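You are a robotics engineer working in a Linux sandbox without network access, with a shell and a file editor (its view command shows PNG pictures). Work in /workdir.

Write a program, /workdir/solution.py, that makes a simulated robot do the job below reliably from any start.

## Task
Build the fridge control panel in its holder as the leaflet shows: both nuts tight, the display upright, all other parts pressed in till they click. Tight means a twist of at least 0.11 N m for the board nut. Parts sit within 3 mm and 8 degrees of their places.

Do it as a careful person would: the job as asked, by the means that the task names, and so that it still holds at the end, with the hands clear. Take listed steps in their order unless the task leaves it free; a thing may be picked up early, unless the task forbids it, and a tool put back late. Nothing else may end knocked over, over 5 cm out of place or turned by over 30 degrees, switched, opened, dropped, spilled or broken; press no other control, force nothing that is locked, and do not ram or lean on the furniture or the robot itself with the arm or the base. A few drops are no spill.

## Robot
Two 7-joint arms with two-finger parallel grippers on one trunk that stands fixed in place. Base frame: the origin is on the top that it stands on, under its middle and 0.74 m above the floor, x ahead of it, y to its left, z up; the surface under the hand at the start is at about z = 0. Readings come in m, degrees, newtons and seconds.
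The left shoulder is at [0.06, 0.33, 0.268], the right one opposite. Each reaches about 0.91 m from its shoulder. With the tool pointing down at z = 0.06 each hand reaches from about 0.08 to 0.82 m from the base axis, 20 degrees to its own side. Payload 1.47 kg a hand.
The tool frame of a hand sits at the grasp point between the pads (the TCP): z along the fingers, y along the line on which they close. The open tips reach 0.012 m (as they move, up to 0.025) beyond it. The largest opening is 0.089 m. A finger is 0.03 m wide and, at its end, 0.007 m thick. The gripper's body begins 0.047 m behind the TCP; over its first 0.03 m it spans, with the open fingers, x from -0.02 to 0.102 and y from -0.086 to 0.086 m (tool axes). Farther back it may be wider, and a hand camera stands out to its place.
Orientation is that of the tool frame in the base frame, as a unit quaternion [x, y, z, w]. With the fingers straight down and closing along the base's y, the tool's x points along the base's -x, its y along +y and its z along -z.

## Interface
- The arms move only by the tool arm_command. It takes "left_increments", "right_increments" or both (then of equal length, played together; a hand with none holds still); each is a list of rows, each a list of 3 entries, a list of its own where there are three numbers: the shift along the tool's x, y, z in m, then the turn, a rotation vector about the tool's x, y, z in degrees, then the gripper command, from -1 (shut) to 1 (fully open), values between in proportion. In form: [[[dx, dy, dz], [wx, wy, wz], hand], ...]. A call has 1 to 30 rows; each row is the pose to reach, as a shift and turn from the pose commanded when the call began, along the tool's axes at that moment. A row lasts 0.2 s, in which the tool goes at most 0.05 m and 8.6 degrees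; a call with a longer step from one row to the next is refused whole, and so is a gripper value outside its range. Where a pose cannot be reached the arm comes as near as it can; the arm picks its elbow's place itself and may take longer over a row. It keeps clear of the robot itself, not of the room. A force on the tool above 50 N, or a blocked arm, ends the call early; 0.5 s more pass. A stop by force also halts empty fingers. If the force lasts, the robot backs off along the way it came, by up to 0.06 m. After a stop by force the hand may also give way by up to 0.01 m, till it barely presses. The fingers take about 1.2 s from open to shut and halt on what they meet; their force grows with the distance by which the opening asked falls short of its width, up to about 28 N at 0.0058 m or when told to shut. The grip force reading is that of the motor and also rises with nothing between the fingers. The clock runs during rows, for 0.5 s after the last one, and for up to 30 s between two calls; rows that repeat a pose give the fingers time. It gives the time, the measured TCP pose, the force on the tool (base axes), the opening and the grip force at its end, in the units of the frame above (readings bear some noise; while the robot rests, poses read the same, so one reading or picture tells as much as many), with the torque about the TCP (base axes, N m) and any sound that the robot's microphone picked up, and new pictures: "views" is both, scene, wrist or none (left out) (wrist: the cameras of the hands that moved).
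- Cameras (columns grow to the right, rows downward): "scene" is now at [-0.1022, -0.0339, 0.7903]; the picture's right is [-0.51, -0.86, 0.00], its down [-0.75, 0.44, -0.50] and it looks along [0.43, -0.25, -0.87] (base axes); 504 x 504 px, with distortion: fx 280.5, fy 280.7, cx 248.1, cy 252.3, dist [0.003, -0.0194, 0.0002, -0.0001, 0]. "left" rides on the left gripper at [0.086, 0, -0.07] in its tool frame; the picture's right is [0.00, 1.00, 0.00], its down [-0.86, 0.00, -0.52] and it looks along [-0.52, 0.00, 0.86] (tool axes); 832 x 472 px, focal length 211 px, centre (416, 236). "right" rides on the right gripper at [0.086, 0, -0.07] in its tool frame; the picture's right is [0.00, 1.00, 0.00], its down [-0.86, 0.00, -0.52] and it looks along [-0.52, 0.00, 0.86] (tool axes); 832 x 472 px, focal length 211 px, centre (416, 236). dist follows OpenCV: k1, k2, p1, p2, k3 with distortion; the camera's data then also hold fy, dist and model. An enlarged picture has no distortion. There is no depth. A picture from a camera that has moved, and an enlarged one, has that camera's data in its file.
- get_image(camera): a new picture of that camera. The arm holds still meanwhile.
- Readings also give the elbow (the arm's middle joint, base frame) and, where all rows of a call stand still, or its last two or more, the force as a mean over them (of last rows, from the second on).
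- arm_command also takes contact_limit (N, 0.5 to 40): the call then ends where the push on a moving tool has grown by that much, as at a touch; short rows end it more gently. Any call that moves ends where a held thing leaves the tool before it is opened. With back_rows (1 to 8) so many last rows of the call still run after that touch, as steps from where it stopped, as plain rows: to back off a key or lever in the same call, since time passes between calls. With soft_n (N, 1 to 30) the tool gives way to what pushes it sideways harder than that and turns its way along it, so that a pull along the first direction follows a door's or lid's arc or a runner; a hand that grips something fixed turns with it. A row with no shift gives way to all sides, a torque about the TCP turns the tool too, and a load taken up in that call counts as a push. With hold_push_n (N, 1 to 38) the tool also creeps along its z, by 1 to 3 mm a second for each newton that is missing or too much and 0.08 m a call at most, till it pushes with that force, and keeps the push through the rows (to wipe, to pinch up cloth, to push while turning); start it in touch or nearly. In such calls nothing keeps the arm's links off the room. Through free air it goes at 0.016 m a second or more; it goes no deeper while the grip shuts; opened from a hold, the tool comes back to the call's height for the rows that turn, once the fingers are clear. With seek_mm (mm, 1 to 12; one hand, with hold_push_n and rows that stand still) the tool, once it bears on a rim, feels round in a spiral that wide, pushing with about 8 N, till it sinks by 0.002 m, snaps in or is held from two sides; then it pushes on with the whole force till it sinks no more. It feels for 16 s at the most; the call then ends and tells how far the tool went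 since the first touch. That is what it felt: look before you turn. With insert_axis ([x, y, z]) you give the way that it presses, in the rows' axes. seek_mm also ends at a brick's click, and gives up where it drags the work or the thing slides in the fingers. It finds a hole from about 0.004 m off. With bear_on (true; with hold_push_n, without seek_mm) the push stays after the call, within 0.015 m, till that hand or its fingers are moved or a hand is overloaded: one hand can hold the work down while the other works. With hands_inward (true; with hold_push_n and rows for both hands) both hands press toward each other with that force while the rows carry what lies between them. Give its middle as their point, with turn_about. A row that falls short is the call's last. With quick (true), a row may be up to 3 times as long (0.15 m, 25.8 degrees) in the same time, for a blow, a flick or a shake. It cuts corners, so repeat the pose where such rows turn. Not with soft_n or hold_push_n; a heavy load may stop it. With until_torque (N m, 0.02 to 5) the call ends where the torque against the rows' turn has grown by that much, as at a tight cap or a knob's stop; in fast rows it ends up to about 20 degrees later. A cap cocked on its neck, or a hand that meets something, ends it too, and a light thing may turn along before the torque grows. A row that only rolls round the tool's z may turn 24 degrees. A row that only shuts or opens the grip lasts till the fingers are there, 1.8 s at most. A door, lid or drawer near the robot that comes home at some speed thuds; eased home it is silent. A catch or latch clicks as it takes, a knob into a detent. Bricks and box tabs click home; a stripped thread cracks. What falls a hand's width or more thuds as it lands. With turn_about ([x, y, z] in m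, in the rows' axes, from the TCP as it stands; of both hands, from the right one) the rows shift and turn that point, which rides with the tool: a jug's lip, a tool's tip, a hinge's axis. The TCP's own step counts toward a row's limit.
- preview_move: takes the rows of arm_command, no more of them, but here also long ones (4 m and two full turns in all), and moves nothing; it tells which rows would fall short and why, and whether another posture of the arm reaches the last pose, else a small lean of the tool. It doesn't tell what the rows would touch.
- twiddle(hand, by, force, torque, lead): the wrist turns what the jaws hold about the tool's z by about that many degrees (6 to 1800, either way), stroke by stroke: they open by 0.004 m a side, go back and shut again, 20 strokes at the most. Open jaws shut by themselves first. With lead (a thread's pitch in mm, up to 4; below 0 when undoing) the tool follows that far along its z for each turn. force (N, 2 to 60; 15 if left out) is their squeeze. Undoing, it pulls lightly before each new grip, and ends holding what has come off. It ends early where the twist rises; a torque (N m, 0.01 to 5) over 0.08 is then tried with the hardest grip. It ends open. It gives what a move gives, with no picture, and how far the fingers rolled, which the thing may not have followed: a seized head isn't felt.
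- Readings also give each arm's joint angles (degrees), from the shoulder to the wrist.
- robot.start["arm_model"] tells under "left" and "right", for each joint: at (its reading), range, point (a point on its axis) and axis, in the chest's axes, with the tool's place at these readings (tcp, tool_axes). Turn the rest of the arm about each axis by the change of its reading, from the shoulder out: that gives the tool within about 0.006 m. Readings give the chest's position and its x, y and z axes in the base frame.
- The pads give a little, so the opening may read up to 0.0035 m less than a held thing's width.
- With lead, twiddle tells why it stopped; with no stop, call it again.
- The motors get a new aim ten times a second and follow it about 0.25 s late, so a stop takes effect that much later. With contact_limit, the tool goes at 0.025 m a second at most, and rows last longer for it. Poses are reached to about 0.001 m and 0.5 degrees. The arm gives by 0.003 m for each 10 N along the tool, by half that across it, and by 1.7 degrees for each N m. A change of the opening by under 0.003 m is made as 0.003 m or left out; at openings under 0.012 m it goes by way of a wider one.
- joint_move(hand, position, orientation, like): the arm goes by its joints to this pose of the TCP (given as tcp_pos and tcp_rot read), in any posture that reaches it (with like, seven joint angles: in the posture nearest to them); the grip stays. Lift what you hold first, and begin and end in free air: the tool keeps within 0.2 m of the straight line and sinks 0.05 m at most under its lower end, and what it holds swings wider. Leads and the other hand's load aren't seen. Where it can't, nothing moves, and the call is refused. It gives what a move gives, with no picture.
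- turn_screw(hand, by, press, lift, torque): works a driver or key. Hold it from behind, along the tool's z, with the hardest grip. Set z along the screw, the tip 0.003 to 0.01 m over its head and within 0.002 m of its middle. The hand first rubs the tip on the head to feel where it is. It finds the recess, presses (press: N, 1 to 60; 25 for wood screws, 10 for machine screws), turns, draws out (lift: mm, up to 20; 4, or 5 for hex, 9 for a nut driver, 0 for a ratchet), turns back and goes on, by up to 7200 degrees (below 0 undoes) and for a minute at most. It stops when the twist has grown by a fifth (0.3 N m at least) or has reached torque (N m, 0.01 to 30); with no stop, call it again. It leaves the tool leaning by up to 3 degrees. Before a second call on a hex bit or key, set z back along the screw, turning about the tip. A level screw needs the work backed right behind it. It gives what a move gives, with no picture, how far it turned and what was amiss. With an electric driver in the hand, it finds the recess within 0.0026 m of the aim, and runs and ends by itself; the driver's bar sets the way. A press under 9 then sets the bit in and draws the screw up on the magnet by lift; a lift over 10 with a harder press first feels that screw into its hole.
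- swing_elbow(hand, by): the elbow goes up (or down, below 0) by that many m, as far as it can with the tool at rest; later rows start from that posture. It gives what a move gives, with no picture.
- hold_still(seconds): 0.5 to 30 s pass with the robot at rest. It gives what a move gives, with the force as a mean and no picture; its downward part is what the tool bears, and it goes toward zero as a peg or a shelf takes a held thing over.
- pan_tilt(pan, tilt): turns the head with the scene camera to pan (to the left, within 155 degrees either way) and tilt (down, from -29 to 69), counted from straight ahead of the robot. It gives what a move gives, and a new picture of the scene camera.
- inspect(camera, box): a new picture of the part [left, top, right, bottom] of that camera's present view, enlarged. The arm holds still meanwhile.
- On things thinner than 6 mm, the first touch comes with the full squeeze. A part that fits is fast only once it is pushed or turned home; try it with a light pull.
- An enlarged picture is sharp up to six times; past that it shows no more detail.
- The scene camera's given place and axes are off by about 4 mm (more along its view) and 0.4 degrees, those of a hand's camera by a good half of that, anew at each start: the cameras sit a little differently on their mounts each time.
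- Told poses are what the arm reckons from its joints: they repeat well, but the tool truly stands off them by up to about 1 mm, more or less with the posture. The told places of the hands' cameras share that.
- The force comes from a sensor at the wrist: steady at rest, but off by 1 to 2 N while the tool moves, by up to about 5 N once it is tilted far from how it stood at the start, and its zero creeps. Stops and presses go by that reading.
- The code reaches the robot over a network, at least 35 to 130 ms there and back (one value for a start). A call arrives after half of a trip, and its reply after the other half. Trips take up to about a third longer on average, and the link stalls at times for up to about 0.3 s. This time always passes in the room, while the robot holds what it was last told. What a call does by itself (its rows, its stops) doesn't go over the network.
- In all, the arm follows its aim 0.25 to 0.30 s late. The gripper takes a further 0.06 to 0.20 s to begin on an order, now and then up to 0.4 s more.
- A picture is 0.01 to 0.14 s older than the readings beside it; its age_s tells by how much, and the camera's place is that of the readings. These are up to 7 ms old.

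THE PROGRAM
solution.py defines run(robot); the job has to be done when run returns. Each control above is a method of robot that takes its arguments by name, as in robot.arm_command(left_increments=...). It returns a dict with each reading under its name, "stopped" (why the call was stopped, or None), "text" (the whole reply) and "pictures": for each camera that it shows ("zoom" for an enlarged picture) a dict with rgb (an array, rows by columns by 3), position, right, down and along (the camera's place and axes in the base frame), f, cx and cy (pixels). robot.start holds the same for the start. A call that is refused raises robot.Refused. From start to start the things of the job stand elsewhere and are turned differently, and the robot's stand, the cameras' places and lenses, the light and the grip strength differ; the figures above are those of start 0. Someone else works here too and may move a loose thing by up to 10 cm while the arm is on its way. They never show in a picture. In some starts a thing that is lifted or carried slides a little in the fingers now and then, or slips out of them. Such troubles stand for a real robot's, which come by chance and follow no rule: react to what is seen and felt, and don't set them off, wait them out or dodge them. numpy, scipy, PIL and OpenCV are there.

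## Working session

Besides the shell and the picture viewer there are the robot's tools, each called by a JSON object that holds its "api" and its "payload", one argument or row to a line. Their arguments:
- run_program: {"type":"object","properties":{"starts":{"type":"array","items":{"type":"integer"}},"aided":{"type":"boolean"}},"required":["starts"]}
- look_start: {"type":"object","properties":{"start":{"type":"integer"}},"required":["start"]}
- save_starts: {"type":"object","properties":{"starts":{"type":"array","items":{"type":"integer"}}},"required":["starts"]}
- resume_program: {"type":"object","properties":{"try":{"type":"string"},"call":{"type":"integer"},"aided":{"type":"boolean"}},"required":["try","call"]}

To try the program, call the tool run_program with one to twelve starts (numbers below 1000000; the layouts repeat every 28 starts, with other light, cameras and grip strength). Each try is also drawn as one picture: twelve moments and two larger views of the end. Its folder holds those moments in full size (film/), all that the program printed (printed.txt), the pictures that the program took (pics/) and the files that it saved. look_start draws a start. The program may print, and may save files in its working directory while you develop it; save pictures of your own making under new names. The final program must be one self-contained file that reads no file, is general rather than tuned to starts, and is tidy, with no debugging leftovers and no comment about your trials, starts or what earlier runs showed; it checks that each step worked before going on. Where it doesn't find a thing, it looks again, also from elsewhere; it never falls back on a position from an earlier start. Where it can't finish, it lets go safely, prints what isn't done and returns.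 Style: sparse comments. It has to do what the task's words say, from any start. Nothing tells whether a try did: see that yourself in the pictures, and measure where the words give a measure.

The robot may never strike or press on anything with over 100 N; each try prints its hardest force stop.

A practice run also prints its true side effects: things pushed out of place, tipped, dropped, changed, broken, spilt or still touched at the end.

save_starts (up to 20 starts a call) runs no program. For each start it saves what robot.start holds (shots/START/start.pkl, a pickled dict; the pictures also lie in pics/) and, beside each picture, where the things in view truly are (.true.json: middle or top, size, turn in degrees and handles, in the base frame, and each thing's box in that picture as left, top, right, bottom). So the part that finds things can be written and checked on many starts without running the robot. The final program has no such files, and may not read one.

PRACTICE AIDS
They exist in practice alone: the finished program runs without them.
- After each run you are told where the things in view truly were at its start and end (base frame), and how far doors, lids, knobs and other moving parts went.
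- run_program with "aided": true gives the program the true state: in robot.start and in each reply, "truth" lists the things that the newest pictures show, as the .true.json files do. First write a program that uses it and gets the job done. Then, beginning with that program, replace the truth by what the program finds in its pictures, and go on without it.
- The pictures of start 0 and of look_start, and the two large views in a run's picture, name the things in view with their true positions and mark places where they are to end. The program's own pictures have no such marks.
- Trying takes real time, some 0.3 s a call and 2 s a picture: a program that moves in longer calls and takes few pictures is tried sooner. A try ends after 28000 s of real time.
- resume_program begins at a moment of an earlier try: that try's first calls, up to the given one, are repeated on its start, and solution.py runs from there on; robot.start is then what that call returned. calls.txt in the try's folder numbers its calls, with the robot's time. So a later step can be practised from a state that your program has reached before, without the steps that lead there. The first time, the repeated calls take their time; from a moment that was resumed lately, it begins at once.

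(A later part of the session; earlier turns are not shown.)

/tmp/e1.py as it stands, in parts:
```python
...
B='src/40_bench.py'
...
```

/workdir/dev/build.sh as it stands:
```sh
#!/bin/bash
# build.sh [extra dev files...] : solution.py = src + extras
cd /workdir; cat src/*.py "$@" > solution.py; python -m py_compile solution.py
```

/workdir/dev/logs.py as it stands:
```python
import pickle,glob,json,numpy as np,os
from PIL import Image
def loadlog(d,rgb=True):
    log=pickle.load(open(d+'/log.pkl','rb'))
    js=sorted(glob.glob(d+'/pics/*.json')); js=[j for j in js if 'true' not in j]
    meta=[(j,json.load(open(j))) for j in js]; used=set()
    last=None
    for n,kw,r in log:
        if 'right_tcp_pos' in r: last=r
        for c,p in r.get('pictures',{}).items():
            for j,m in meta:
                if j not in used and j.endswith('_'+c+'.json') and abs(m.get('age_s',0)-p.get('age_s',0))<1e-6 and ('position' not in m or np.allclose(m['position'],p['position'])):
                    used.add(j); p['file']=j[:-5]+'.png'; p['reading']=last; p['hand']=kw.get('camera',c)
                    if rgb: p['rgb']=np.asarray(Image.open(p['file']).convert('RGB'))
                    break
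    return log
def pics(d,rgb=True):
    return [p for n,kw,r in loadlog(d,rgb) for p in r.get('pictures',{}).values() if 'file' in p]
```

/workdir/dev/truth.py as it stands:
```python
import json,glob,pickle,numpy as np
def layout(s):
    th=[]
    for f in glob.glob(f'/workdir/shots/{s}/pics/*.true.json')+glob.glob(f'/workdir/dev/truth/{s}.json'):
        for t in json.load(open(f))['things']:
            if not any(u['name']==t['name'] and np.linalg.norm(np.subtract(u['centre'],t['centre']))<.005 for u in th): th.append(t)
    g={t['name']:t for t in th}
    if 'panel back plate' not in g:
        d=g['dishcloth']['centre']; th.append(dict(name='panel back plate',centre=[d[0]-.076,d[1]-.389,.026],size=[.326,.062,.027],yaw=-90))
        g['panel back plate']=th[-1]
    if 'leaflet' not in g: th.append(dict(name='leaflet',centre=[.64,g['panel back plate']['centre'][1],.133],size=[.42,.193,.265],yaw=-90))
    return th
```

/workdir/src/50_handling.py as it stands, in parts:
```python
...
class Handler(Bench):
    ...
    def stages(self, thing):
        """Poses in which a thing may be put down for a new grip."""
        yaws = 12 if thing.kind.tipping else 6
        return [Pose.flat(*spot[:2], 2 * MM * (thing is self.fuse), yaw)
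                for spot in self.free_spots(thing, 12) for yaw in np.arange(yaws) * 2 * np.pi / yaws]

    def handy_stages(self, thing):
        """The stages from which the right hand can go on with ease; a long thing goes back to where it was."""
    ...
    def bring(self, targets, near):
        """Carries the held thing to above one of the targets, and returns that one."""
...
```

```bash
cd /workdir && cat src/40_bench.py src/35_pilot.py
```

```text
# ---------------------------------------------------------------- getting to know the bench

POLE = Block.between((-0.15, -0.04, 0), (0.01, 0.04, 0.9))
LOOKOUTS = [  # x, distance from the wall, z, heading, lean
    (0.28, 0.2, 0.28, 180, 0.35), (0.28, 0.5, 0.28, 180, 0.35), (0.41, 0.5, 0.28, 180, 0), (0.41, 0.2, 0.28, 180, 0),
    (0.42, 0.3, 0.22, 90, 0), (0.42, 0.42, 0.22, -90, 0), (0.27, 0.55, 0.22, 90, 0), (0.27, 0.2, 0.22, 0, 0),
    (0.27, 0.4, 0.22, -90, 0)]
FUSE_IN_REST = Pose((0, 0, 11.8 * MM))


class Bench(Pilot):
    """What stands where."""

    def __init__(self, robot):
        super().__init__(robot)
        self.holder, self.board, self.cover, self.fuse_rest, self.fuse, self.display, self.relay, self.buzzer = self.things = [
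            Thing(kind) for kind in (HOLDER, BOARD, COVER, FUSE_REST, FUSE, DISPLAY, RELAY, BUZZER)]
        self.nuts, self.caps = [Thing(NUT), Thing(NUT)], [Thing(kind) for kind in CAPS]
        self.things[-1:-1] = self.nuts + self.caps
        self.holder.fitted = True
        self.wall = self.leaflet = self.clutter = None
        self.last_seen = {}
        self.unseen = []  # blocks for what the board has hidden
        self.ghosts = []  # what was taken for a thing from afar and was none
        self.active = self.left

    @property
    def area(self):
        return (0.03, self.wall + 0.005), (0.64, self.wall + 0.75)

    def furnish(self):
        """Sets the room's blocks; what has not been seen yet counts as taken."""
        self.room = [Block.between((-1, -2, -1), (2, 2, -0.002)), Block.between((-2, -3, -1), (2, self.wall, 2)), POLE]
        if self.leaflet is None:
            self.room += [Block.between((0.56, -2, 0), (2, 2, 2)), Block.between((0.13, -2, 0), (2, 2, 0.16))]
            return
        beyond = self.area[1][1]
        self.room += [Block.between((-0.215, 0, -0.06), (0.215, 0.31, 0.002), self.leaflet @ LEAFLET_LEAN),
                      Block.between((self.leaflet.p[0] + 0.15, -2, 0), (2, 2, 2)),
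                      Block.between((0.15, beyond + 0.02, 0), (2, 2, 0.16)),
                      Block.between((self.leaflet.p[0] - 0.02, beyond - 0.02, 0), (2, 2, 0.3))]

    def prepare(self):
        self.wall = find_wall(self.right.view(self.right.first))
        if self.wall is None:
            self.wall = find_wall(self.right.enlarge((0, 0), (500, 280)))
        if self.wall is None:
            raise GiveUp('the edge of the bench is not in sight')
        self.furnish()
        for arm in (self.left, self.right):
            arm.tint = bench_tint(arm.view(arm.first), self.wall)
            if not arm.calibrate():
                self.go(arm, [Pose(arm.tool.p + (0, 0.03, 0.02), tool_down(np.pi, (0.4, 0)))])
                if not arm.calibrate():
                    raise GiveUp(f'the {arm.side} camera does not show its fingers')
        self.use(self.right)
        self.survey()

    def park(self, arm):
        ys = (0.33,) if arm is self.left else (self.wall + 0.13, self.wall + 0.18)
        self.go(arm, [Pose((x, y, 0.42), tool_down(np.pi)) for x in (0.33, 0.42) for y in ys])

    def use(self, arm):
        if arm is not self.active:
            self.park(self.active)
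            self.active = arm

    def lookouts(self, near=None):
        """Pictures of the bench from above, those from near a pose first."""
        self.use(self.right)
        poses = [Pose((x, self.wall + y, z), tool_down(np.radians(heading), (lean, 0))) for x, y, z, heading, lean in LOOKOUTS]
        if near is not None:
            poses[:4] = sorted(poses[:4], key=lambda pose: np.linalg.norm((pose.p - near.p)[:2]))
        for pose in poses:
            self.right.set_grip(FULL_OPENING)
            try:
                self.go(self.right, [pose, pose.shifted((0.03, 0, 0.03))])
            except Trouble:
                continue
            yield self.right.enlarge((156, 0), (676, 295)).behind([(Balls(np.vstack([POLE.balls(0.04), self.left.balls()])), Pose())])

    def screened(self, views, margin=4, skip=()):
        """The views without the arms' feet, the leaflet and the things that are known."""
        screens = [(thing.kind.screen(margin), thing.pose) for thing in self.known(skip)]
        screens += [(Shape().solid(circle(0, 0, 140, 12), -1, 20), Pose(arm.chain.shoulder * [1, 1, 0])) for arm in (self.left, self.right)]
        if self.leaflet:
            screens.append((Shape().solid(rectangle(0, 150, 430, 300), 0, 300), self.leaflet))
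        return [view.behind(screens) for view in views]

    def detect(self, views, thing, least):
        if thing is self.fuse and self.fuse_rest.pose:
            pose, fit = refine(views, FUSE, self.fuse_rest.pose @ FUSE_IN_REST, 2.5 * MM)
            if fit.score > 0.4:
                thing.pose = pose
                return
        views = self.screened(views, skip=self.things if thing.kind.long else ())
        for level in (0, 0.02) if thing.strayed and thing.kind.long else [0]:
            found, worth = find(views, thing.forms, *self.area, level)
            if worth > least:
                (thing.kind, thing.pose), least = found, worth

    def detect_on_top(self, views, thing, least):
        """Looks for a small thing on the long ones."""
        long = [other for other in self.known() if other.kind.long]
        views = self.screened(views, skip=long)
        for other in [other for other in long if not other.fitted] + [other for other in long if other.fitted][-1:]:
            corners = other.pose(other.kind.corners(0.03))
            level = other.pose.p[2] + other.kind.height + 6 * MM * (other is self.holder)
            found, worth = find(views, thing.forms, corners.min(0), corners.max(0), level)
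            if worth > least:
                (thing.kind, thing.pose), least = found, worth

    def survey(self):
        views = []
        for view in self.lookouts():
            views.append(view)
            if len(views) < 4:
                continue
            if not self.holder.pose:
                self.detect(views, self.holder, 0.25)
                if not self.holder.pose:
                    continue
            self.leaflet = self.leaflet or find_leaflet(views[2:], self.holder.pose)
            for thing in self.things:
                if not thing.pose:
                    self.detect(views, thing, 0.2 if thing.kind.long else 0.28)
            if self.leaflet and all(thing.pose for thing in self.things):
                break
        if not self.leaflet:
            raise GiveUp('the holder or the leaflet is not in sight')
        self.clutter = Clutter(self.screened(views, 8), *self.area)
        self.unseen = [Block(self.board.pose, np.array([0.15, 0.03, 0.03]))] if self.board.pose else []
        self.furnish()

    def bears(self, thing, foot):
        """Whether there is something at a place on which a thing could lie."""
        blocks = [block for other in self.known([thing]) for block in other.blocks()]
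        return foot[2] < 0.015 or block_gaps(np.r_[foot, 0][None], blocks)[0] < 0.008

    def examine(self, thing, near, radius=0.04):
        """Looks round a pose from two places above it; tells whether the thing is there, and notes how it lies."""
        self.use(self.right)
        arm, views = self.right, []
        spot = Pose.flat(*near.p[:2], min(near.p[2], 0.03), 0)
        poses = [Pose(spot.p + EZ * (height + 0.6 * radius), tool_down(yaw)) @ Pose(-EX * (ahead - 0.45 * radius))
                 for height, ahead in ((0.08, 0.085), (0.13, 0.1), (0.13, 0.04)) for yaw in np.arange(8) * np.pi / 4]
        for _ in range(2):
            with contextlib.suppress(Trouble):
                self.go(arm, poses)
            views.append(arm.look(spot(np.c_[circle(0, 0, 2 * radius + 0.03, 8), np.zeros(8)])).behind(self.ghosts))
            poses = [arm.tool @ Pose(aside) for aside in (0.05 * EY, -0.05 * EY, 0.05 * EX)]
        bases = [other for other in self.things if other.kind.long or other in (thing, self.fuse_rest)]
        found = find_near(self.screened(views, 1, bases), thing.forms, near, radius, lambda foot: self.bears(thing, foot))
        if found:
            thing.kind, thing.pose = found
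            if thing.kind.tipping and abs(wrap(thing.pose.yaw - near.yaw)) > np.pi / 2:
                thing.pose = thing.pose @ HALF_TURN
        return bool(found)

    def search(self, thing):
        """Looks for a thing that is not where it was: close round the place where it was lost, then from higher up."""
        near, long = self.last_seen.get(thing), thing.kind.long
        thing.strayed = True
        if near and not long and self.examine(thing, near, 0.09):
            return
        views, dismissed = [], list(self.ghosts)
        for view in self.lookouts(near):
            views.append(view)
            if thing is self.fuse:
                self.detect(views, self.fuse_rest, 0.35)
            least = 0.4 if len(views) < 4 else 0.2 if len(views) < 8 else 0.12
            for _ in range(2 * (len(views) > long)):
                fresh = [view.behind(dismissed + [(self.clutter, Pose())] * (len(views) < 7 and not long)) for view in views]
                self.detect(fresh, thing, least)
                if not thing.pose and not long and len(views) > 3:
                    self.detect_on_top(fresh, thing, least)
                if not thing.pose:
                    break
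                guess, thing.pose = thing.pose, thing.pose if long else None
                if long or self.examine(thing, guess):
                    return
                dismissed.append((thing.kind.screen(4), guess))
        failure, self.ghosts = Trouble if self.ghosts else GiveUp, []
        raise failure(f'the {thing.kind.name} is nowhere to be seen')

    def close_view(self, arm, points, skip):
        """A picture of points, without what other things hide."""
        near = [thing for thing in self.known(skip) if thing.kind.long or np.linalg.norm(thing.pose.p - points[0]) < 0.2]
        return arm.look(points).behind([(thing.kind.shape, thing.pose) for thing in near])

    def free_spots(self, thing, count):
        """Bare places of the bench near a thing, where the right hand works with ease."""
        low, high = self.area
        spots = ground(np.arange(0.12, 0.48, 0.01), np.arange(low[1] + 0.07, high[1] - 0.05, 0.01), 0).reshape(-1, 3)
        blocks = self.room[1:] + self.unseen + [block for other in self.known([thing]) for block in other.blocks()]
        gaps = np.minimum(self.clutter.gap(spots), block_gaps(np.c_[spots + EZ * MM, np.zeros(len(spots))], blocks))
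        gaps -= thing.kind.size[0] * MM / 2
        radius, stretch = (np.linalg.norm((spots - arm.chain.shoulder)[:, :2], axis=1) for arm in (self.right, self.active))
        cost = np.linalg.norm(spots - thing.pose.p, axis=1) + 8 * np.maximum(0.035 - gaps, 0)
        cost += 5 * np.maximum(0.27 - radius, 0) + 5 * np.maximum(stretch - 0.6, 0)
        chosen = []
        for index in np.argsort(cost):
            if len(chosen) < count and gaps[index] > 0.012 and all(np.linalg.norm(spots[index] - spot) > 0.05 for spot in chosen):
                chosen.append(spots[index])
        return chosen


@dataclass(eq=False)
class Thing:
    """pose is None while its place is not known; grip is the one in use.

    fitted: it is part of the panel. strayed: it has been lost from sight, so it may have tumbled.
    """
    kind: Kind
    pose: Pose = None
    grip: Grip = None
    fitted: bool = False
    strayed: bool = False

    @property
    def width(self):
        return self.grip.width * MM

    @property
    def opening(self):
        return self.width + self.grip.spare * MM

    @property
    def pinched(self):
        """Its pose once the pads have shut on it: they take away a slight roll, and any in a grip that levels."""
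        if not self.kind.propped or self.pose.tilt > 0.14 and not self.grip.levels:
            return self.pose
        pivot = EZ * (self.grip.tip + 7) * MM * self.grip.levels
        return self.pose @ Pose(pivot, turn(EX * -np.arcsin(self.pose.R[2, 1]))) @ Pose(-pivot)

    @property
    def forms(self):
        """The ways in which it may stand; only the display shows whether it is upside down."""
        if self.strayed and self.kind is COVER:
            return [PROPPED_COVER]
        if not self.strayed or self.kind.name not in FORMS:
            return [self.kind]
        upright, lying, inverted = FORMS[self.kind.name]
        return [upright, lying, inverted] if upright is DISPLAY else [inverted if self.kind is inverted else upright, lying]

    def blocks(self):
        boxes = self.kind.boxes or [(0, *self.kind.size)]
        return [Block(self.pose @ Pose((x * MM, 0, size[2] * MM / 2)), np.array(size) * MM / 2) for x, *size in boxes]


class Pilot:
    """Moves the arms clear of the room, the things on the bench and each other."""

    def __init__(self, robot):
        self.link = Link(robot)
        self.left, self.right = Arm(self.link, 'left'), Arm(self.link, 'right')
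        self.random = np.random.default_rng(1)
        self.room, self.things = [], []

    def known(self, skip=()):
        return [thing for thing in self.things if thing.pose and thing not in skip]

    def other(self, arm):
        return self.left if arm is self.right else self.right

    def space(self, arm, skip=(), opening=None, load=None, air=0.0):
        """The arm's free space; with air, it is for travel and keeps above what may lie about unseen."""
        blocks = [block for thing in self.known(skip) for block in thing.blocks()]
        blocks += [Block.between((0.13, -2, 0), (2, 2, 0.022))] * bool(air)
        return Space(arm.chain, self.room, blocks, self.other(arm).balls(), arm.opening if opening is None else opening, load, air)

    def drive(self, arm, space, postures, check):
        """Goes through postures; tells whether the way stayed free."""
        for posture in postures:
            begin = arm.joints
            count = int(space.distance(begin, posture) / 0.6) + 1
            for k in range(1, count + 1):
                aim = begin + (posture - begin) * k / count
                if not space.passable(arm.joints, aim, min(0, *space.clearance(np.array([arm.joints, aim]))) - 3 * MM):
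                    return False
                try:
                    arm.swing(aim)
                except Refusal:
                    space.barred.append(((arm.joints + aim) / 2, 0.4 * space.distance(arm.joints, aim)))
                    return False
                check()
        return True

    def travel(self, arm, space, goals, check=lambda: None):
        """Goes to the first of the postures to which there is a way; returns its index."""
        tried = []
        for index, goal in enumerate(goals):
            if len(tried) < 5 and all(space.distance(goal, before) > 0.3 for before in tried):
                tried.append(goal)
                for _ in range(8):
                    route = space.route(arm.joints, goal, self.random)
                    if route is None:
                        break
                    if self.drive(arm, space, route, check):
                        return index
        raise NoWay(f'there is no free way for the {arm.side} arm')

    def go(self, arm, poses):
        """Takes the empty hand to one of the tool poses."""
        space = self.space(arm, air=0.008)
        postures = space.postures(poses, arm.joints)[0]
        if not len(postures):
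            raise Trouble(f'a place is out of reach of the {arm.side} arm')
        self.travel(arm, space, postures[np.argsort(space.strain(postures) + 0.5 * space.distance(postures, arm.joints))])
```

```bash
cd /workdir && cat src/30_arm.py src/14_kinds.py; cat dev/smoke.py dev/p1.py dev/pall.sh
```

```text
# ---------------------------------------------------------------- driving an arm

FULL_OPENING = 0.0887
MOUNT_SPREAD = np.array([3, 3, 6, 5, 5, 5]) * MM


def straight(start, end, step=0.04, angle=0.12):
    """Evenly spaced poses after start, up to end."""
    change = start.step_to(end)
    count = int(max(np.linalg.norm(change[:3]) / step, np.linalg.norm(change[3:]) / angle)) + 1
    return [start.nudged(change * k / count) for k in range(1, count + 1)]


class Link:
    """The robot and its newest readings."""

    def __init__(self, robot):
        self.robot, self.readings, self.sounds = robot, dict(robot.start), []

    def call(self, name, **arguments):
        try:
            reply = getattr(self.robot, name)(**arguments)
        except self.robot.Refused as refusal:
            raise Refusal(f'{name} was refused: {refusal}') from None
        self.readings.update(reply)
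        if reply.get('heard'):
            self.sounds.append(str(reply['heard']))
        return reply


class Arm:
    def __init__(self, link, side):
        self.link, self.side = link, side
        self.chain = Chain(link.robot.start, side)
        self.grip = self.opening
        self.first = link.robot.start['pictures'][side]
        self.eye = self.tool.inv() @ camera_pose(self.first)
        self.mount, self.tint = np.zeros(6), np.ones(3)

    def reading(self, name):
        return np.array(self.link.readings[f'{self.side}_{name}'])

    @property
    def tool(self):
        return Pose(self.reading('tcp_pos'), Rotation.from_quat(self.reading('tcp_rot')).as_matrix())

    @property
    def joints(self):
        return np.radians(self.reading('joint angles'))

    @property
    def load(self):
        return -self.reading('contact_force')[2]

    @property
    def opening(self):
        return float(self.reading('opening'))

    def view(self, picture):
        tool = camera_pose(picture) @ self.eye.inv()
        screens = [(hand_screen(self.opening), tool), (Balls(self.chain.balls(self.joints[None])[0]), Pose())]
        return View(picture, self.mount, self.tint, tool, screens)

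    def enlarge(self, low, high):
        """A new picture that holds a box of the whole view."""
        size = np.array(self.first['rgb'].shape[1::-1])
        low, high = np.clip([low, high], 0, size)
        half = size / 2 * max(((high - low) / size).max(), 1 / 6)
        middle = np.clip((low + high) / 2, half, size - half)
        box = np.rint(np.r_[middle - half, middle + half]).astype(int).tolist()
        return self.view(self.link.call('inspect', camera=self.side, box=box)['pictures']['zoom'])

    def look(self, points):
        pixels = View(self.first).project(points, self.tool @ self.eye @ Pose().nudged(self.mount))
        return self.enlarge(pixels.min(0), pixels.max(0))

    def calibrate(self):
        """Finds how the camera sits on its mount from the sight of the fingers; tells whether it did."""
        sights = []
        for opening in (0.02, 0.05, FULL_OPENING):
            self.set_grip(opening)
            view = self.look(self.tool([(x, y, z) for x, z in ((-0.016, 0.03), (0.016, -0.015)) for y in (-0.06, 0.06)]))
            view.screens = []
            sights.append((view, finger_shape(self.opening), lambda x, view: (view.tool, view.mounted(x))))
        search = [(5 * MM, MM), (5 * MM, MM), (12 * MM, 2 * MM)] + [(0, 1)] * 3
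        fit = fit_edges(sights, np.zeros(6), MOUNT_SPREAD, search, np.array([1.2, 0.8, 0.5, 0.4, 0.3]) * MM)
        if fit.score > 0.4:
            self.mount = fit.x
        return fit.score > 0.4

    def balls(self):
        hand = hand_balls(self.opening)
        return np.vstack([self.chain.balls(self.joints[None])[0], np.c_[self.tool(hand[:, :3]), hand[:, 3]]])

    def command(self, rows, **options):
        """rows: a shift, a turn in degrees and an opening, in the tool's axes."""
        rows = [[np.array(shift, float).tolist(), np.array(degrees, float).tolist(),
                 float(np.clip(2 * opening / FULL_OPENING - 1, -1, 1))] for shift, degrees, opening in rows]
        return self.link.call('arm_command', **{f'{self.side}_increments': rows}, **options)

    def play(self, poses, **options):
        """Runs through tool poses, which count from the measured pose."""
        steps = [self.tool.inv() @ pose for pose in poses]
        return self.command([(step.p, np.degrees(turn_vector(step.R)), self.grip) for step in steps], **options)

    def move(self, pose, step=0.02, **options):
        distance = np.linalg.norm(pose.p - self.tool.p)
        return self.play(straight(self.tool, pose, max(step, distance / 29)), **options)

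    def settle(self, pose):
        """Goes to a pose as closely as the motors' steps allow."""
        for _ in range(4):
            if self.move(pose, contact_limit=12)['stopped']:
                raise Trouble(f'the {self.side} hand has met something')
            miss = np.abs(self.tool.step_to(pose))
            if miss[:2].max() < 0.6 * MM and miss[2] < MM and miss[3:].max() < 0.0055:
                return
        if miss[:3].max() > 2 * MM:
            raise Trouble(f'the {self.side} hand does not get to its place')

    def shift(self, by, step=0.02, **options):
        return self.move(self.tool.shifted(by), step, **options)

    def sink(self, depth, step=0.002, limit=4):
        """Goes down by depth or till it touches twice at one height; returns how far it stopped short."""
        goal, before = self.tool.p[2] - depth, np.inf
        for _ in range(5):
            stopped = self.shift(EZ * (goal - self.tool.p[2]), step, contact_limit=limit)['stopped']
            if not stopped or before - self.tool.p[2] < MM or self.tool.p[2] - goal < MM:
                break
            before = self.tool.p[2]
        return self.tool.p[2] - goal

    def rest(self, rows=2, **options):
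        return self.play([self.tool] * rows, **options)

        self.grip = opening
        self.rest(3)

    def swing(self, posture):
        """Goes to a posture by the joints."""
        position, rotation = (v[0] for v in self.chain.tcp(posture[None]))
        reply = self.link.call('joint_move', hand=self.side, position=position.tolist(),
                               orientation=Rotation.from_matrix(rotation).as_quat().tolist(),
                               like=np.degrees(posture).tolist())
        if reply['stopped']:
            raise Trouble(f'the {self.side} arm was stopped on its way')


def hue_of(rgb):
    """Hue in degrees from red toward yellow, and saturation."""
    red, green, blue = np.moveaxis(rgb / (rgb.sum(-1, keepdims=True) + 15), -1, 0)
    across, along = (red + green) / 2 - blue, 0.866 * (red - green)
    return np.degrees(np.arctan2(across, along)), np.hypot(across, along)


def coloured(hue, width, strong, too_strong=9.0):
    def likeness(rgb, _cell):
        found, saturation = hue_of(rgb)
        match = np.exp(-(wrap(found - hue, 360) / width) ** 2 - (saturation / too_strong) ** 4)
        return match * np.clip(1.4 * saturation / strong - 0.4, 0, 1)
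    return likeness


def black(rgb, cell):
    light = rgb.mean(2) + 5
    around = cv2.morphologyEx(light, cv2.MORPH_CLOSE, np.ones((int(0.02 / cell) * 2 + 1,) * 2))
    return np.clip(np.log(around / light) / 0.7 - 0.15, 0, 1) * np.clip(2 - hue_of(rgb)[1] / 0.09, 0, 1)


def cream(rgb, _cell):
    hue, saturation = hue_of(rgb)
    return np.clip(saturation * np.sin(np.radians(hue)) / 0.035, -1, 1.3) * np.exp(-(saturation / 0.08) ** 4)


def digits(rgb, cell):
    dark = black(rgb, cell)
    return np.minimum(dark + 2 * cv2.blur(dark, (9, 9)) * coloured(140, 30, 0.08)(rgb, cell), 1)


def white(rgb, _cell):
    light = rgb.mean(2) + 5
    around = cv2.morphologyEx(light, cv2.MORPH_OPEN, np.ones((7, 7)))
    return np.clip(np.log(light / around) / 0.3, 0, 1) * np.clip(2 - hue_of(rgb)[1] / 0.04, 0, 1)


@dataclass(frozen=True)
class Grip:
    """The width between the pads, their place along a thing and the height of their tips, in mm.

    heading: 0 across the thing, 90 from end to end. spare: by how much the fingers open wider.
    levels: the hand stays upright, and a thing that lies aslant turns level between the pads.
    """
    width: float
    along: float
    tip: float
    heading: float = 0
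    spare: float = 13
    levels: bool = False


@dataclass(eq=False)
class Kind:
    """A sort of thing; all lengths are in mm.

    turns: in how many ways it looks the same, 0 if round. rim: the wall of a hollow thing.
    propped: it may lie on something, aslant. boxes: their place along it and size, if one box is too coarse.
    tipping: the grip by which a thing that has fallen over is given a quarter turn.
    """
    name: str
    shape: Shape
    size: tuple
    likeness: object
    turns: int = 0
    grips: list = ()
    rim: float = 0.0
    propped: bool = False
    boxes: tuple = ()
    tipping: Grip = None

    @property
    def long(self):
        return self.size[0] > 100

    @property
    def height(self):
        return self.size[2] * MM

    def corners(self, more=0.0):
        length, width = np.array(self.size[:2]) * MM / 2 + more
        return np.array(list(itertools.product((-length, length), (-width, width), (0, self.height))))

    def screen(self, more):
        return Shape().solid(rectangle(0, 0, self.size[0] + 2 * more, self.size[1] + 2 * more), -1, self.size[2] + more / 2)


def quarter_turns(kind, count):
    """How a thing stands on the bench after quarter turns, each of which takes its +x side down."""
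    R = turn(EY * count * np.pi / 2)
    return Pose(EZ * (np.abs(R[2]) @ kind.size) * MM / 2, R) @ Pose(-EZ * kind.height / 2)


def fallen(kind, count):
    """A small thing that has gone over its long edge: by two quarter turns it is upside down, by three on its side."""
    across = Pose(R=turn(EZ * np.pi / 2))
    frame = quarter_turns(replace(kind, size=np.abs(across.R) @ kind.size), count) @ across
    length, width, height = np.abs(frame.R) @ kind.size
    turns, tipping = (kind.turns and max(kind.turns, 2), (0, height - 5.5)) if count == 2 else (1, (5.5 - length / 2, height / 2))
    return Kind(kind.name, Shape(kind.shape.spacing).add(kind.shape, frame).done(), (length, width, height), kind.likeness,
                turns, [Grip(width, 0, height / 2 - 3.5), Grip(length, 0, height / 2 - 3.5, 90)], tipping=Grip(width, *tipping))


HOLDER = Kind('holder', holder_shape(), (342, 78, 20), coloured(50, 20, 0.07, 0.2), 1, rim=8,
              boxes=((0, 342, 78, 20), (0, 310, 47, 26), (0, 380, 22, 5), (-138, 6, 6, 39), (138, 6, 6, 39)))
BOARD = Kind('board', board_shape(), (300, 42, 2), coloured(177, 22, 0.1), 1,
             [Grip(30.1, 4, 3), Grip(26.1, -62, 3), Grip(11.5, 78, 3), Grip(5, 52, 12, levels=True), Grip(5, 104, 12, levels=True)],
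             propped=True, boxes=((0, 300, 42, 2), (78, 64, 12, 26), (-98, 41, 14, 14), (-18, 114, 30, 7)))
COVER = Kind('cover', cover_shape(), (320, 56, 34), cream, 1, [Grip(56, along, 21) for along in (0, -70, 70)])
FUSE_REST = Kind('fuse rest', fuse_rest_shape(), (50, 30, 14), coloured(50, 20, 0.07, 0.18), 2, boxes=((0, 50, 30, 3), (0, 32, 22, 14)))
FUSE = Kind('fuse', fuse_shape(), (32, 6.2, 6), white, 2, [Grip(6.2, 0, -0.5), Grip(32, 0, -0.5, 90)])
DISPLAY = Kind('display', display_shape(), (48, 24, 18), digits, 1, [Grip(24, 0, 8), Grip(48, 0, 8, 90)])
RELAY = Kind('relay', relay_shape(), (20, 20, 18), coloured(-104, 9, 0.2), 4, [Grip(20, 0, 8)])
BUZZER = Kind('buzzer', round_shape(16, 17, -BRIGHT, 0.35), (16, 16, 17), black, 0, [Grip(16, 0, 8)])
NUT = Kind('nut', nut_shape(), (20, 20, 11), coloured(71, 9, 0.2), 0, [Grip(20, 0, 3)])
CAPS = [Kind(f'{name} cap', round_shape(15, 15.3, colour, 0), (15, 15, 16), likeness, 0, [Grip(15, 0, 8.5)])
        for name, colour, likeness in (('orange', ORANGE, coloured(52, 11, 0.25)), ('blue', BLUE, coloured(-117, 9, 0.2)),
                                       ('green', GREEN, coloured(150, 18, 0.16)))]
FORMS = {kind.name: (kind, fallen(kind, 3), fallen(kind, 2)) for kind in (DISPLAY, RELAY, BUZZER, NUT, *CAPS)}
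PROPPED_COVER = replace(COVER, propped=True)
PLATE, LEAFLET = plate_shape(), leaflet_shape()
STUD = Shape(1.0).prism(circle(0, 0, 5.1, 24), 0, 10.3, -GREEN, foot=False, bevel=0.2).done()
STEM = Shape(1.0).patch(circle(0, 0, 5, 24), 0, BRIGHT).done()
NUT_PAIR = Shape(1.0).add(NUT.shape, Pose((STUDS[0] * MM, 0, 28.5 * MM))).add(NUT.shape, Pose((STUDS[1] * MM, 0, 28.5 * MM))).done()
HALF_TURN = Pose(R=turn(EZ * np.pi))
# offline smoke test: ideal kinematic robot, vision replaced by identity fits; exercises the control flow
from p1 import *
import p1, common
G=common.__dict__
def mock(s):
    B=world(s); L=B.link; st={'snap':0}
    def put(arm,q):
        p,Rm=(v[0] for v in arm.chain.tcp(q[None])); L.readings.update({arm.side+'_tcp_pos':p,arm.side+'_tcp_rot':Rotation.from_matrix(Rm).as_quat(),arm.side+'_joint angles':np.degrees(q)})
    def call(name,**k):
        if name=='arm_command':
            arm=B.left if 'left_increments' in k else B.right; rows=k[arm.side+'_increments']; t=arm.tool; q=arm.joints[None]
            for sh,dg,g in rows:
                e=t@Pose(sh,turn(np.radians(dg))); q=arm.chain.reach(q,e.p[None],e.R[None])[0]
            put(arm,q[0]); o=(g+1)/2*FULL_OPENING; L.readings[arm.side+'_opening']=o if o>0 else st.get('w',0)
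            if 'hold_push_n' in k: L.sounds.append('snap')
            return {'stopped':'torque' if 'until_torque' in k else None}
        raise SystemError(name)
    L.call=call
    class V:
        def __init__(v,arm): v.tool=arm.tool
        def __iter__(v): return iter(())
        def behind(v,x): return v
    for a in (B.left,B.right): a.look=lambda pts,a=a:V(a)
    G['fit_pose']=lambda views,shape,pose,*a,**k:(pose,Fit(np.zeros(3),.9,1,[],[]))
    G['find']=lambda views,forms,low,high,level=0:([(t.kind,t.pose) for t in B.things if t.kind in forms and t.strayed][0],.9)
    G['find_near']=lambda views,forms,near,*a:([t.kind for t in B.things if t.pose is near][0],near)
    take=B.take
    def tk(th,way): st['w']=th.width; return take(th,way)
    B.take=tk
    return B
for s in map(int,sys.argv[1:]):
    B=mock(s); B.use(B.right); t0=time.time()
    for th in B.seats:
        if not th.pose: th.pose=B.seats[th].pose; th.fitted=True; continue
        if th is B.buzzer:
            th.strayed=True; B.stand_up(th,True,False)
        B.install(th)
    B.withdraw(); print(s,'done',round(time.time()-t0))
# offline planner test: which tier does each part need, per layout
from common import *
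from truth import layout
import time
from d1 import NAMES
class R: pass
def world(s):
    r=R(); r.start=pickle.load(open(f'/workdir/shots/{s}/start.pkl','rb')); B=Builder(r); T=layout(s); used=[]
    for th in B.things:
        ts=[t for t in T if t['name']==NAMES.get(th.kind.name,th.kind.name) and not any(t is u for u in used)]
        if not ts: print(s,'no',th.kind.name); continue
        t=ts[0]; used.append(t); z=0 if th.kind not in (BOARD,FUSE) else (.012 if th.kind is FUSE else max(t['centre'][2]-.013,0))
        th.pose=Pose.flat(*t['centre'][:2],z,np.radians(t['yaw']))
    t=[t for t in T if t['name']=='leaflet'][0]; B.leaflet=Pose.flat(*t['centre'][:2],0,np.radians(t['yaw']))@Pose((0,-.095,0))
    B.wall=B.holder.pose.p[1]-.35; B.furnish()
    B.clutter=Clutter.__new__(Clutter); B.clutter.low=np.zeros(2); B.clutter.gaps=np.ones((2,2))
    def put(arm,q,opening=None):
        p,Rm=(v[0] for v in arm.chain.tcp(q[None])); B.link.readings.update({arm.side+'_tcp_pos':p,arm.side+'_tcp_rot':Rotation.from_matrix(Rm).as_quat(),arm.side+'_joint angles':np.degrees(q)}); B.n+=1
    B.n=0
    for a in (B.left,B.right):
        a.swing=lambda q,a=a:put(a,q)
    return B
if __name__=='__main__':
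  for s in map(int,sys.argv[1:]):
    B=world(s); B.use(B.right); out=[]; t0=time.time()
    for th,seat in B.seats.items():
        if not th.pose: th.pose=seat.pose; th.fitted=True; continue
        kind=th.kind; tag='NONE'
        for n,(arm,th.grip,stances,direct) in enumerate(B.options(th)):
            B.use(arm)
            ways=B.ways(th,stances,[seat.pose] if direct else None)
            if ways:
                w=ways[0]; B.link.readings[arm.side+'_opening']=th.opening; B.n=0
                try:
                    w=ways[B.travel(arm,B.space(arm,air=.005),[w.first for w in ways])]; n1=B.n; B.n=0
                    B.held,B.hold,B.origin=th,w.grasp.inv(),th.pose; B.link.readings[arm.side+'_opening']=th.width
                    B.bring([seat.pose] if direct else B.stages(th),w.last); B.held=None
                    tag=('' if arm is B.right else 'LEFT')+(f'S{stances[0][1:]}G{th.grip.along},{th.grip.heading},{th.grip.spare}'.replace(' ','') if n else '')+('' if direct else 'n')+('f' if abs(w.first[4])>1.6 else '')+('F' if abs(w.last[4])>1.6 else '')+f':{n1}+{B.n}'
                except Trouble as e: tag='ERR '+str(e); B.held=None
                break
        out.append(f'{kind.name[:4]}{tag}'); th.pose=seat.pose; th.fitted=True
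    print(s,round(time.time()-t0),' '.join(out),flush=True)
cd /workdir; (python dev/p1.py 0 2 4 6 8 10 12 14 16 18 20 22 24 26 > /tmp/pa.txt 2>&1 &  python dev/p1.py 1 3 5 7 9 11 13 15 17 19 21 23 25 27 > /tmp/pb.txt 2>&1; wait); cat /tmp/pa.txt /tmp/pb.txt | sed -E 's/ [a-z]+:[0-9]+\+[0-9]+//g' | grep -v " no " | grep " "
```

```bash
cd /workdir && python - <<'E'
import re
s=open('dev/smoke.py').read()
s=s.replace("    take=B.take\n","""    for a in (B.left,B.right):
        def sink(depth,step=.002,limit=4,a=a,orig=a.sink):
            who=sys._getframe(1).f_code.co_name; short={'touch':.0045}.get(who,0)
            return orig(depth-short,step,limit)+short
        a.sink=sink
    take=B.take
""")
open('dev/smoke.py','w').write(s)
s=open('dev/p1.py').read()
s=s.replace("B.bring([seat.pose] if direct else B.stages(th),w.last)","B.bring([seat.pose] if direct else B.handy_stages(th),w.last)")
open('dev/p1.py','w').write(s)
E
cat dev/common.py; (time python dev/smoke.py 1) 2>&1 | tail -20
```

```text
import sys,glob,os,pickle,json
sys.path.insert(0,'/workdir/dev')
from logs import *
from PIL import Image
for _f in sorted(glob.glob('/workdir/src/*.py')): exec(compile(open(_f).read(),_f,'exec'),globals())
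np.set_printoptions(precision=4,suppress=True,linewidth=200)
def bright(rgb): return (255*(rgb/255.)**0.7).astype(np.uint8)
def draw(fit,view,k=1,im=None):
    if im is None: im=cv2.resize(bright(view.rgb),None,fx=k,fy=k,interpolation=cv2.INTER_CUBIC)
    for s,h in zip(fit.sightings,fit.hits):
        if s.view is view:
            for p,ok in zip(s.pixels(fit.x),h):
                cv2.circle(im,tuple(np.rint(((p+0.5)*k-0.5)*16).astype(int).tolist()),12,(0,255,255) if ok>0.3 else (255,0,0),-1,cv2.LINE_AA,4)
    return im
def tile(ims,cols,out,scale=1):
    w=max(i.shape[1] for i in ims); h=max(i.shape[0] for i in ims)
    S=np.zeros((h*((len(ims)+cols-1)//cols),w*cols,3),np.uint8)
    for k,i in enumerate(ims): S[k//cols*h:k//cols*h+i.shape[0],k%cols*w:k%cols*w+i.shape[1]]=i
    if scale!=1: S=cv2.resize(S,None,fx=scale,fy=scale,interpolation=cv2.INTER_AREA)
    Image.fromarray(S).save(out)
def ortho(view,pose,z,u0,u1,v0,v1,s=6,grid=10):
    U,V=np.meshgrid(np.arange(u0,u1,1/s),np.arange(v1,v0,-1/s))
    m=view.project(pose(np.stack([U,V,U*0+z],-1)*MM)).astype(np.float32)
    im=bright(cv2.remap(view.rgb,m,None,cv2.INTER_CUBIC))
    if grid:
        for k in range(int(np.ceil(u0/grid)),int(u1/grid)+1):
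            x=int(round((k*grid-u0)*s)); cv2.putText(im,str(k*grid),(x+2,12),0,0.4,(255,255,0))
            for j in range(int(np.ceil(v0/grid)),int(v1/grid)+1):
                cv2.circle(im,(x,int(round((v1-j*grid)*s))),1,(255,0,255),-1)
    return im
def loadpic(f):
    j=json.load(open(f.replace('.png','.json'))); j={k:(np.array(v) if isinstance(v,list) else v) for k,v in j.items()}
    j['rgb']=np.asarray(Image.open(f).convert('RGB')); j['file']=f; return j
1 done 56

real	0m58.393s
user	0m48.890s
sys	0m9.411s
```

```bash
cd /workdir && cat dev/spy.py; cat dev/logwrap.py
```

```text
# ---- dev trace
import sys as _sys, time as _time
np.set_printoptions(precision=1,suppress=True,linewidth=200)
_TR=open('trace.txt','w'); _S={'b':None,'truth':[],'n':0,'t':0}
_NAMES={'holder':'panel back plate','board':'circuit board','cover':'panel cover','display':'number display','nut':'board nut','orange cap':'orange key cap','blue cap':'blue key cap','green cap':'green key cap'}
def _say(*a): print(f"{_S['n']:4d} t{_S['t']:.0f}",*a,file=_TR,flush=True)
def _truth(kind,pose):
    ts=[t for t in _S['truth'] if t['name']==_NAMES.get(kind.name,kind.name)]
    if not ts: return ''
    c=pose((0,0,.013 if kind is BOARD else kind.height/2)); t=min(ts,key=lambda t:np.linalg.norm(c-t['centre']))
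    ey=wrap(np.degrees(pose.yaw)-t['yaw'],360/kind.turns) if kind.turns and 'yaw' in t else 0
    return f" TRUE err{(c-t['centre'])*1e3} yaw{ey:.1f} tilt{t.get('tilt')} z{t.get('foot_top_z')}"
_call=Link.call
def _c(s,name,**k):
    _S['n']+=1
    if _S['n']>_S.get('calls',1400) or _S['t']>_S.get('secs',2600): raise SystemError('dev budget')
    try: r=_call(s,name,**k)
    except Refusal as e: _say('REFUSED',str(e)[:300]); raise
    _S['t']=r.get('time',_S['t'])
    if r.get('truth'): _S['truth']=r['truth']
    if r.get('stopped') and 'as was asked' not in r['stopped'] and 'torque grew' not in r['stopped']: _say('STOP',name,r['stopped'][:200])
    if r.get('heard'): _say('HEARD',r['heard'])
    for l in r.get('text','').split('\n'):
        if any(w in l for w in ('leant','fell short','falls short','out of reach','bumped','touched','slid','slip')): _say('TEXT',l[:200])
    return r
Link.call=_c
_fp=fit_pose
def fit_pose(views,shape,pose,*a,**k):
    p,f=_fp(views,shape,pose,*a,**k); who=_sys._getframe(1).f_code.co_name
    if who in ('measure_plate','measure_base','aim'):
        kind=[q for q in (BOARD,COVER,FUSE,DISPLAY,RELAY,BUZZER,NUT,*CAPS) if q.shape is shape]; d=pose.step_to(p)
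        _say('  fit',who,kind[0].name if kind else 'pin/plate',f's{f.score:.2f} n{f.count} d{d[:3]@Pose.flat(0,0,0,pose.yaw).R*1e3} r{np.degrees(d[3:]@Pose.flat(0,0,0,pose.yaw).R)}',_truth(kind[0],p) if kind else '')
    return p,f
def _wrap(cls,name,show):
    f=getattr(cls,name)
    def g(s,*a,**k):
        try: r=f(s,*a,**k)
        except Exception as e:
            if not getattr(e,'_said',0): e._said=1; _say('RAISE',name,type(e).__name__,e)
            raise
        if show: _say(name,show(s,r,*a))
        return r
    setattr(cls,name,g)
_bf=best_fit
def _form(k): return ('','/lying','/inverted')[FORMS[k.name].index(k)] if k.name in FORMS else ''
def best_fit(views,guesses,slack):
    kind,p,f=_bf(views,guesses,slack); who=_sys._getframe(1).f_code.co_name
    if who not in('find','find_near'): _say('  best',who,kind.name+_form(kind),f's{f.score:.2f} m{f.share(MARK):.2f} n{f.count} d{(p.p-guesses[0][1].p)*1e3} tilt{np.degrees(p.tilt):.1f}',_truth(kind,p))
    return kind,p,f
_rf=refine
def refine(views,kind,pose,slack):
    p,f=_rf(views,kind,pose,slack)
    if _sys._getframe(1).f_code.co_name in('confirm','fell_home','centre_fuse'): _say('  refine',kind.name,f's{f.score:.2f} n{f.count} d{(p.p-pose.p)*1e3} tilt{np.degrees(p.tilt):.1f}',_truth(kind,p))
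    return p,f
_wrap(Bench,'survey',lambda s,r:' '.join(f"{t.kind.name}{t.pose.p*1e3 if t.pose else None}" for t in s.things)+f' wall{s.wall:.3f} leaflet{s.leaflet.p*1e3}')
_wrap(Bench,'search',lambda s,r,t,*a:f'{t.kind.name}{_form(t.kind)} {t.pose.p*1e3}'+_truth(t.kind,t.pose))
_wrap(Handler,'take',lambda s,r,t,*a:f'== {t.kind.name} {s.active.side} g{t.grip.along},{t.grip.heading},{t.grip.spare} o{s.active.opening*1e3:.1f} lean{180-np.degrees(s.active.tool.tilt):.0f} q{np.degrees(s.active.joints).round()}')
_wrap(Handler,'put_down',lambda s,r,*a:'')
_wrap(Handler,'recover',None)
_wrap(Builder,'touch',lambda s,r,*a:f'{r*1e3:.1f}')
_wrap(Builder,'push',lambda s,r,*a:f"{r} {a}")
_wrap(Builder,'screw',lambda s,r,*a:f"{r}")
_wrap(Builder,'fit',None)
_wrap(Builder,'measure_hold',lambda s,r,*a:f'{s.held.kind.name} s{s.hold_score:.2f} hold{s.hold.p*1e3}'+_truth(s.held.kind,r))
_ex=Bench.examine; _EX=[]
def _examine(s,t,near,radius=.04):
    import pickle
    known=[(i,FORMS[o.kind.name].index(o.kind) if o.kind.name in FORMS else 0,o.pose and (o.pose.p,o.pose.R),o.fitted,o.strayed) for i,o in enumerate(s.things)]
    t0=_time.process_time(); r=_ex(s,t,near,radius); _EX.append((_S['n'],s.things.index(t),(near.p,near.R),radius,known)); pickle.dump(_EX,open('ex.pkl','wb'))
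    _say('examine',radius,f'{_time.process_time()-t0:.0f}s',f'{t.kind.name}{_form(t.kind)} {t.pose.p*1e3}'+_truth(t.kind,t.pose) if r else 'NO'+_truth(t.kind,near)); return r
Bench.examine=_examine
def print(*a,file=None,flush=None,_p=print):
    _p(*a,file=file or (_TR if 'again' in str(a[0]) else None),flush=True)
_wrap(Builder,'fell_home',lambda s,r,t:r)
_wrap(Handler,'tip_over',lambda s,r,t:_form(t.kind))
_wrap(Builder,'build',None)
_wrap(Arm,'sink',lambda s,r,*a:f"{r*1e3:.1f} of {a[0]*1e3:.0f} F{s.reading('contact_force')}")
_st=Builder.stroke
def _stroke(s,end,pace,torque,*a):
    sweep=SWEEP; r=_st(s,end,pace,torque,*a); b=_S.get('turn',0); _S['turn']=b+sweep; m=s.active.reading('moment')[2]; z=''
    if _S['truth'] and (r or pace<5 or b//1000!=(b+sweep)//1000):
        s.active.look(s.active.tool(NUT.corners(.02))); z=min((t for t in _S['truth'] if t['name']=='board nut'),key=lambda t:np.linalg.norm(s.active.tool.p-t['centre']),default={}); z=(z.get('foot_top_z'),z.get('tilt'),z.get('yaw'))
    if r or pace<5 or z: _say('stroke',pace,torque,r,'sum',_S['turn'],'Mz',m,z)
    return r
Builder.stroke=_stroke
_sc=Builder.screw
def _screw(s,*a): _S['turn']=0; return _sc(s,*a)
Builder.screw=_screw
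class Logged:
    def __init__(s,robot):
        s._r=robot; s.start=robot.start; s.Refused=robot.Refused; s.log=[('start',{},s._strip(robot.start))]
    def _strip(s,r):
        o={k:v for k,v in r.items() if k!='pictures'}
        o['pictures']={c:{a:b for a,b in p.items() if a!='rgb'} for c,p in (r.get('pictures') or {}).items()}
        return o
    def __getattr__(s,n):
        f=getattr(s._r,n)
        def g(**kw):
            try: r=f(**kw)
            except s.Refused as e:
                s.log.append((n,kw,{'refused':str(e)})); raise
            s.log.append((n,kw,s._strip(r))); return r
        return g
_run=run
def run(robot):
    import pickle
    L=Logged(robot)
    try: _run(L)
    finally: pickle.dump(L.log,open('log.pkl','wb'))
```

```bash
cd /workdir && timeout 560 bash dev/pall.sh
```

```text
0 35 boarS(0,0)G-62,0,13:4+1 dispS(25,0)G0,0,13nfF:4+1 blueS(45,0)G0,0,13n:2+1
2 20 boarS(0,0)G-62,0,13f:6+5 blueS(25,0)G0,0,13n:2+1
4 29 buzzS(25,0)G0,0,13n:2+1 blueS(25,0)G0,0,13n:2+1
6 23 boarS(0,0)G-62,0,13:4+1 buzzS(25,0)G0,0,13n:2+1
8 33 oranS(-20,0)G0,0,13n:2+2 blueS(0,11)G0,0,13n:1+1
10 39 relaS(25,0)G0,0,13n:2+1 dispS(25,0)G0,0,13nfF:4+1 blueS(25,0)G0,0,13nfF:4+1
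12 29 boarS(0,0)G-62,0,13f:8+4 nutS(25,0)G0,0,13n:1+1 blueS(25,0)G0,0,13nfF:3+1
14 31 oranS(25,0)G0,0,13nfF:5+1 blueS(53,0)G0,0,13n:6+2
16 20 nutS(-20,0)G0,0,13nfF:6+1
18 22 boarS(0,0)G-62,0,13:3+1 relaS(25,0)G0,0,13nfF:3+1
20 14
22 34 buzzS(25,0)G0,0,13n:3+1 dispS(0,0)G0,90,13nfF:4+3
24 41 boarS(0,0)G-62,0,13:3+2 relaS(25,0)G0,0,13n:3+2 oranS(25,0)G0,0,13nfF:3+1 greeS(25,0)G0,0,13nfF:1+1
26 14 boarS(0,0)G78,0,13f:6+6
1 33 buzzS(0,11)G0,0,13n:2+1 oranS(25,0)G0,0,13n:1+1
3 37 nutS(45,0)G0,0,13nfF:5+1 nutS(45,0)G0,0,13n:5+1 dispS(25,0)G0,0,13nfF:3+1
5 30 dispS(0,0)G0,90,13n:2+1 oranS(25,0)G0,0,13nfF:3+1
7 13 boarS(0,0)G78,0,13f:6+5
9 22 dispS(25,0)G0,0,13nfF:4+1
11 41 nutS(25,0)G0,0,13n:1+1 relaS(25,0)G0,0,13nfF:3+1 blueS(-20,0)G0,0,13n:1+2
13 32 nutS(25,0)G0,0,13n:3+1 greeS(25,0)G0,0,13nfF:5+1
15 19 nutfF:5+3 nutS(-20,0)G0,0,13nfF:5+1 fusefF:3+1
17 57 relaS(0,11)G0,0,13n:1+1 dispS(45,0)G0,0,13n:2+1 oranS(25,0)G0,0,13nfF:5+1 greeS(-20,0)G0,0,13nfF:4+1
19 32 boarS(0,0)G-62,0,13f:6+5 buzzS(25,0)G0,0,13nfF:4+1 relaS(25,0)G0,0,13nfF:5+1 blueNONE
21 15 boarS(0,0)G-62,0,13:4+1 dispfF:4+2
23 37 oranS(25,0)G0,0,13n:2+1 blueS(25,0)G0,0,13nfF:4+1 greeS(-20,0)G0,0,13nfF:5+1
25 14 boarS(0,0)G-62,0,13f:6+7
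27 32 oranS(25,0)G0,0,13nfF:5+1 blueS(25,0)G0,0,13nfF:1+1 greeS(25,0)G0,0,13nfF:1+1
```

```bash
cd /workdir && bash dev/build.sh dev/spy.py dev/logwrap.py
```

```text
(no output)
```

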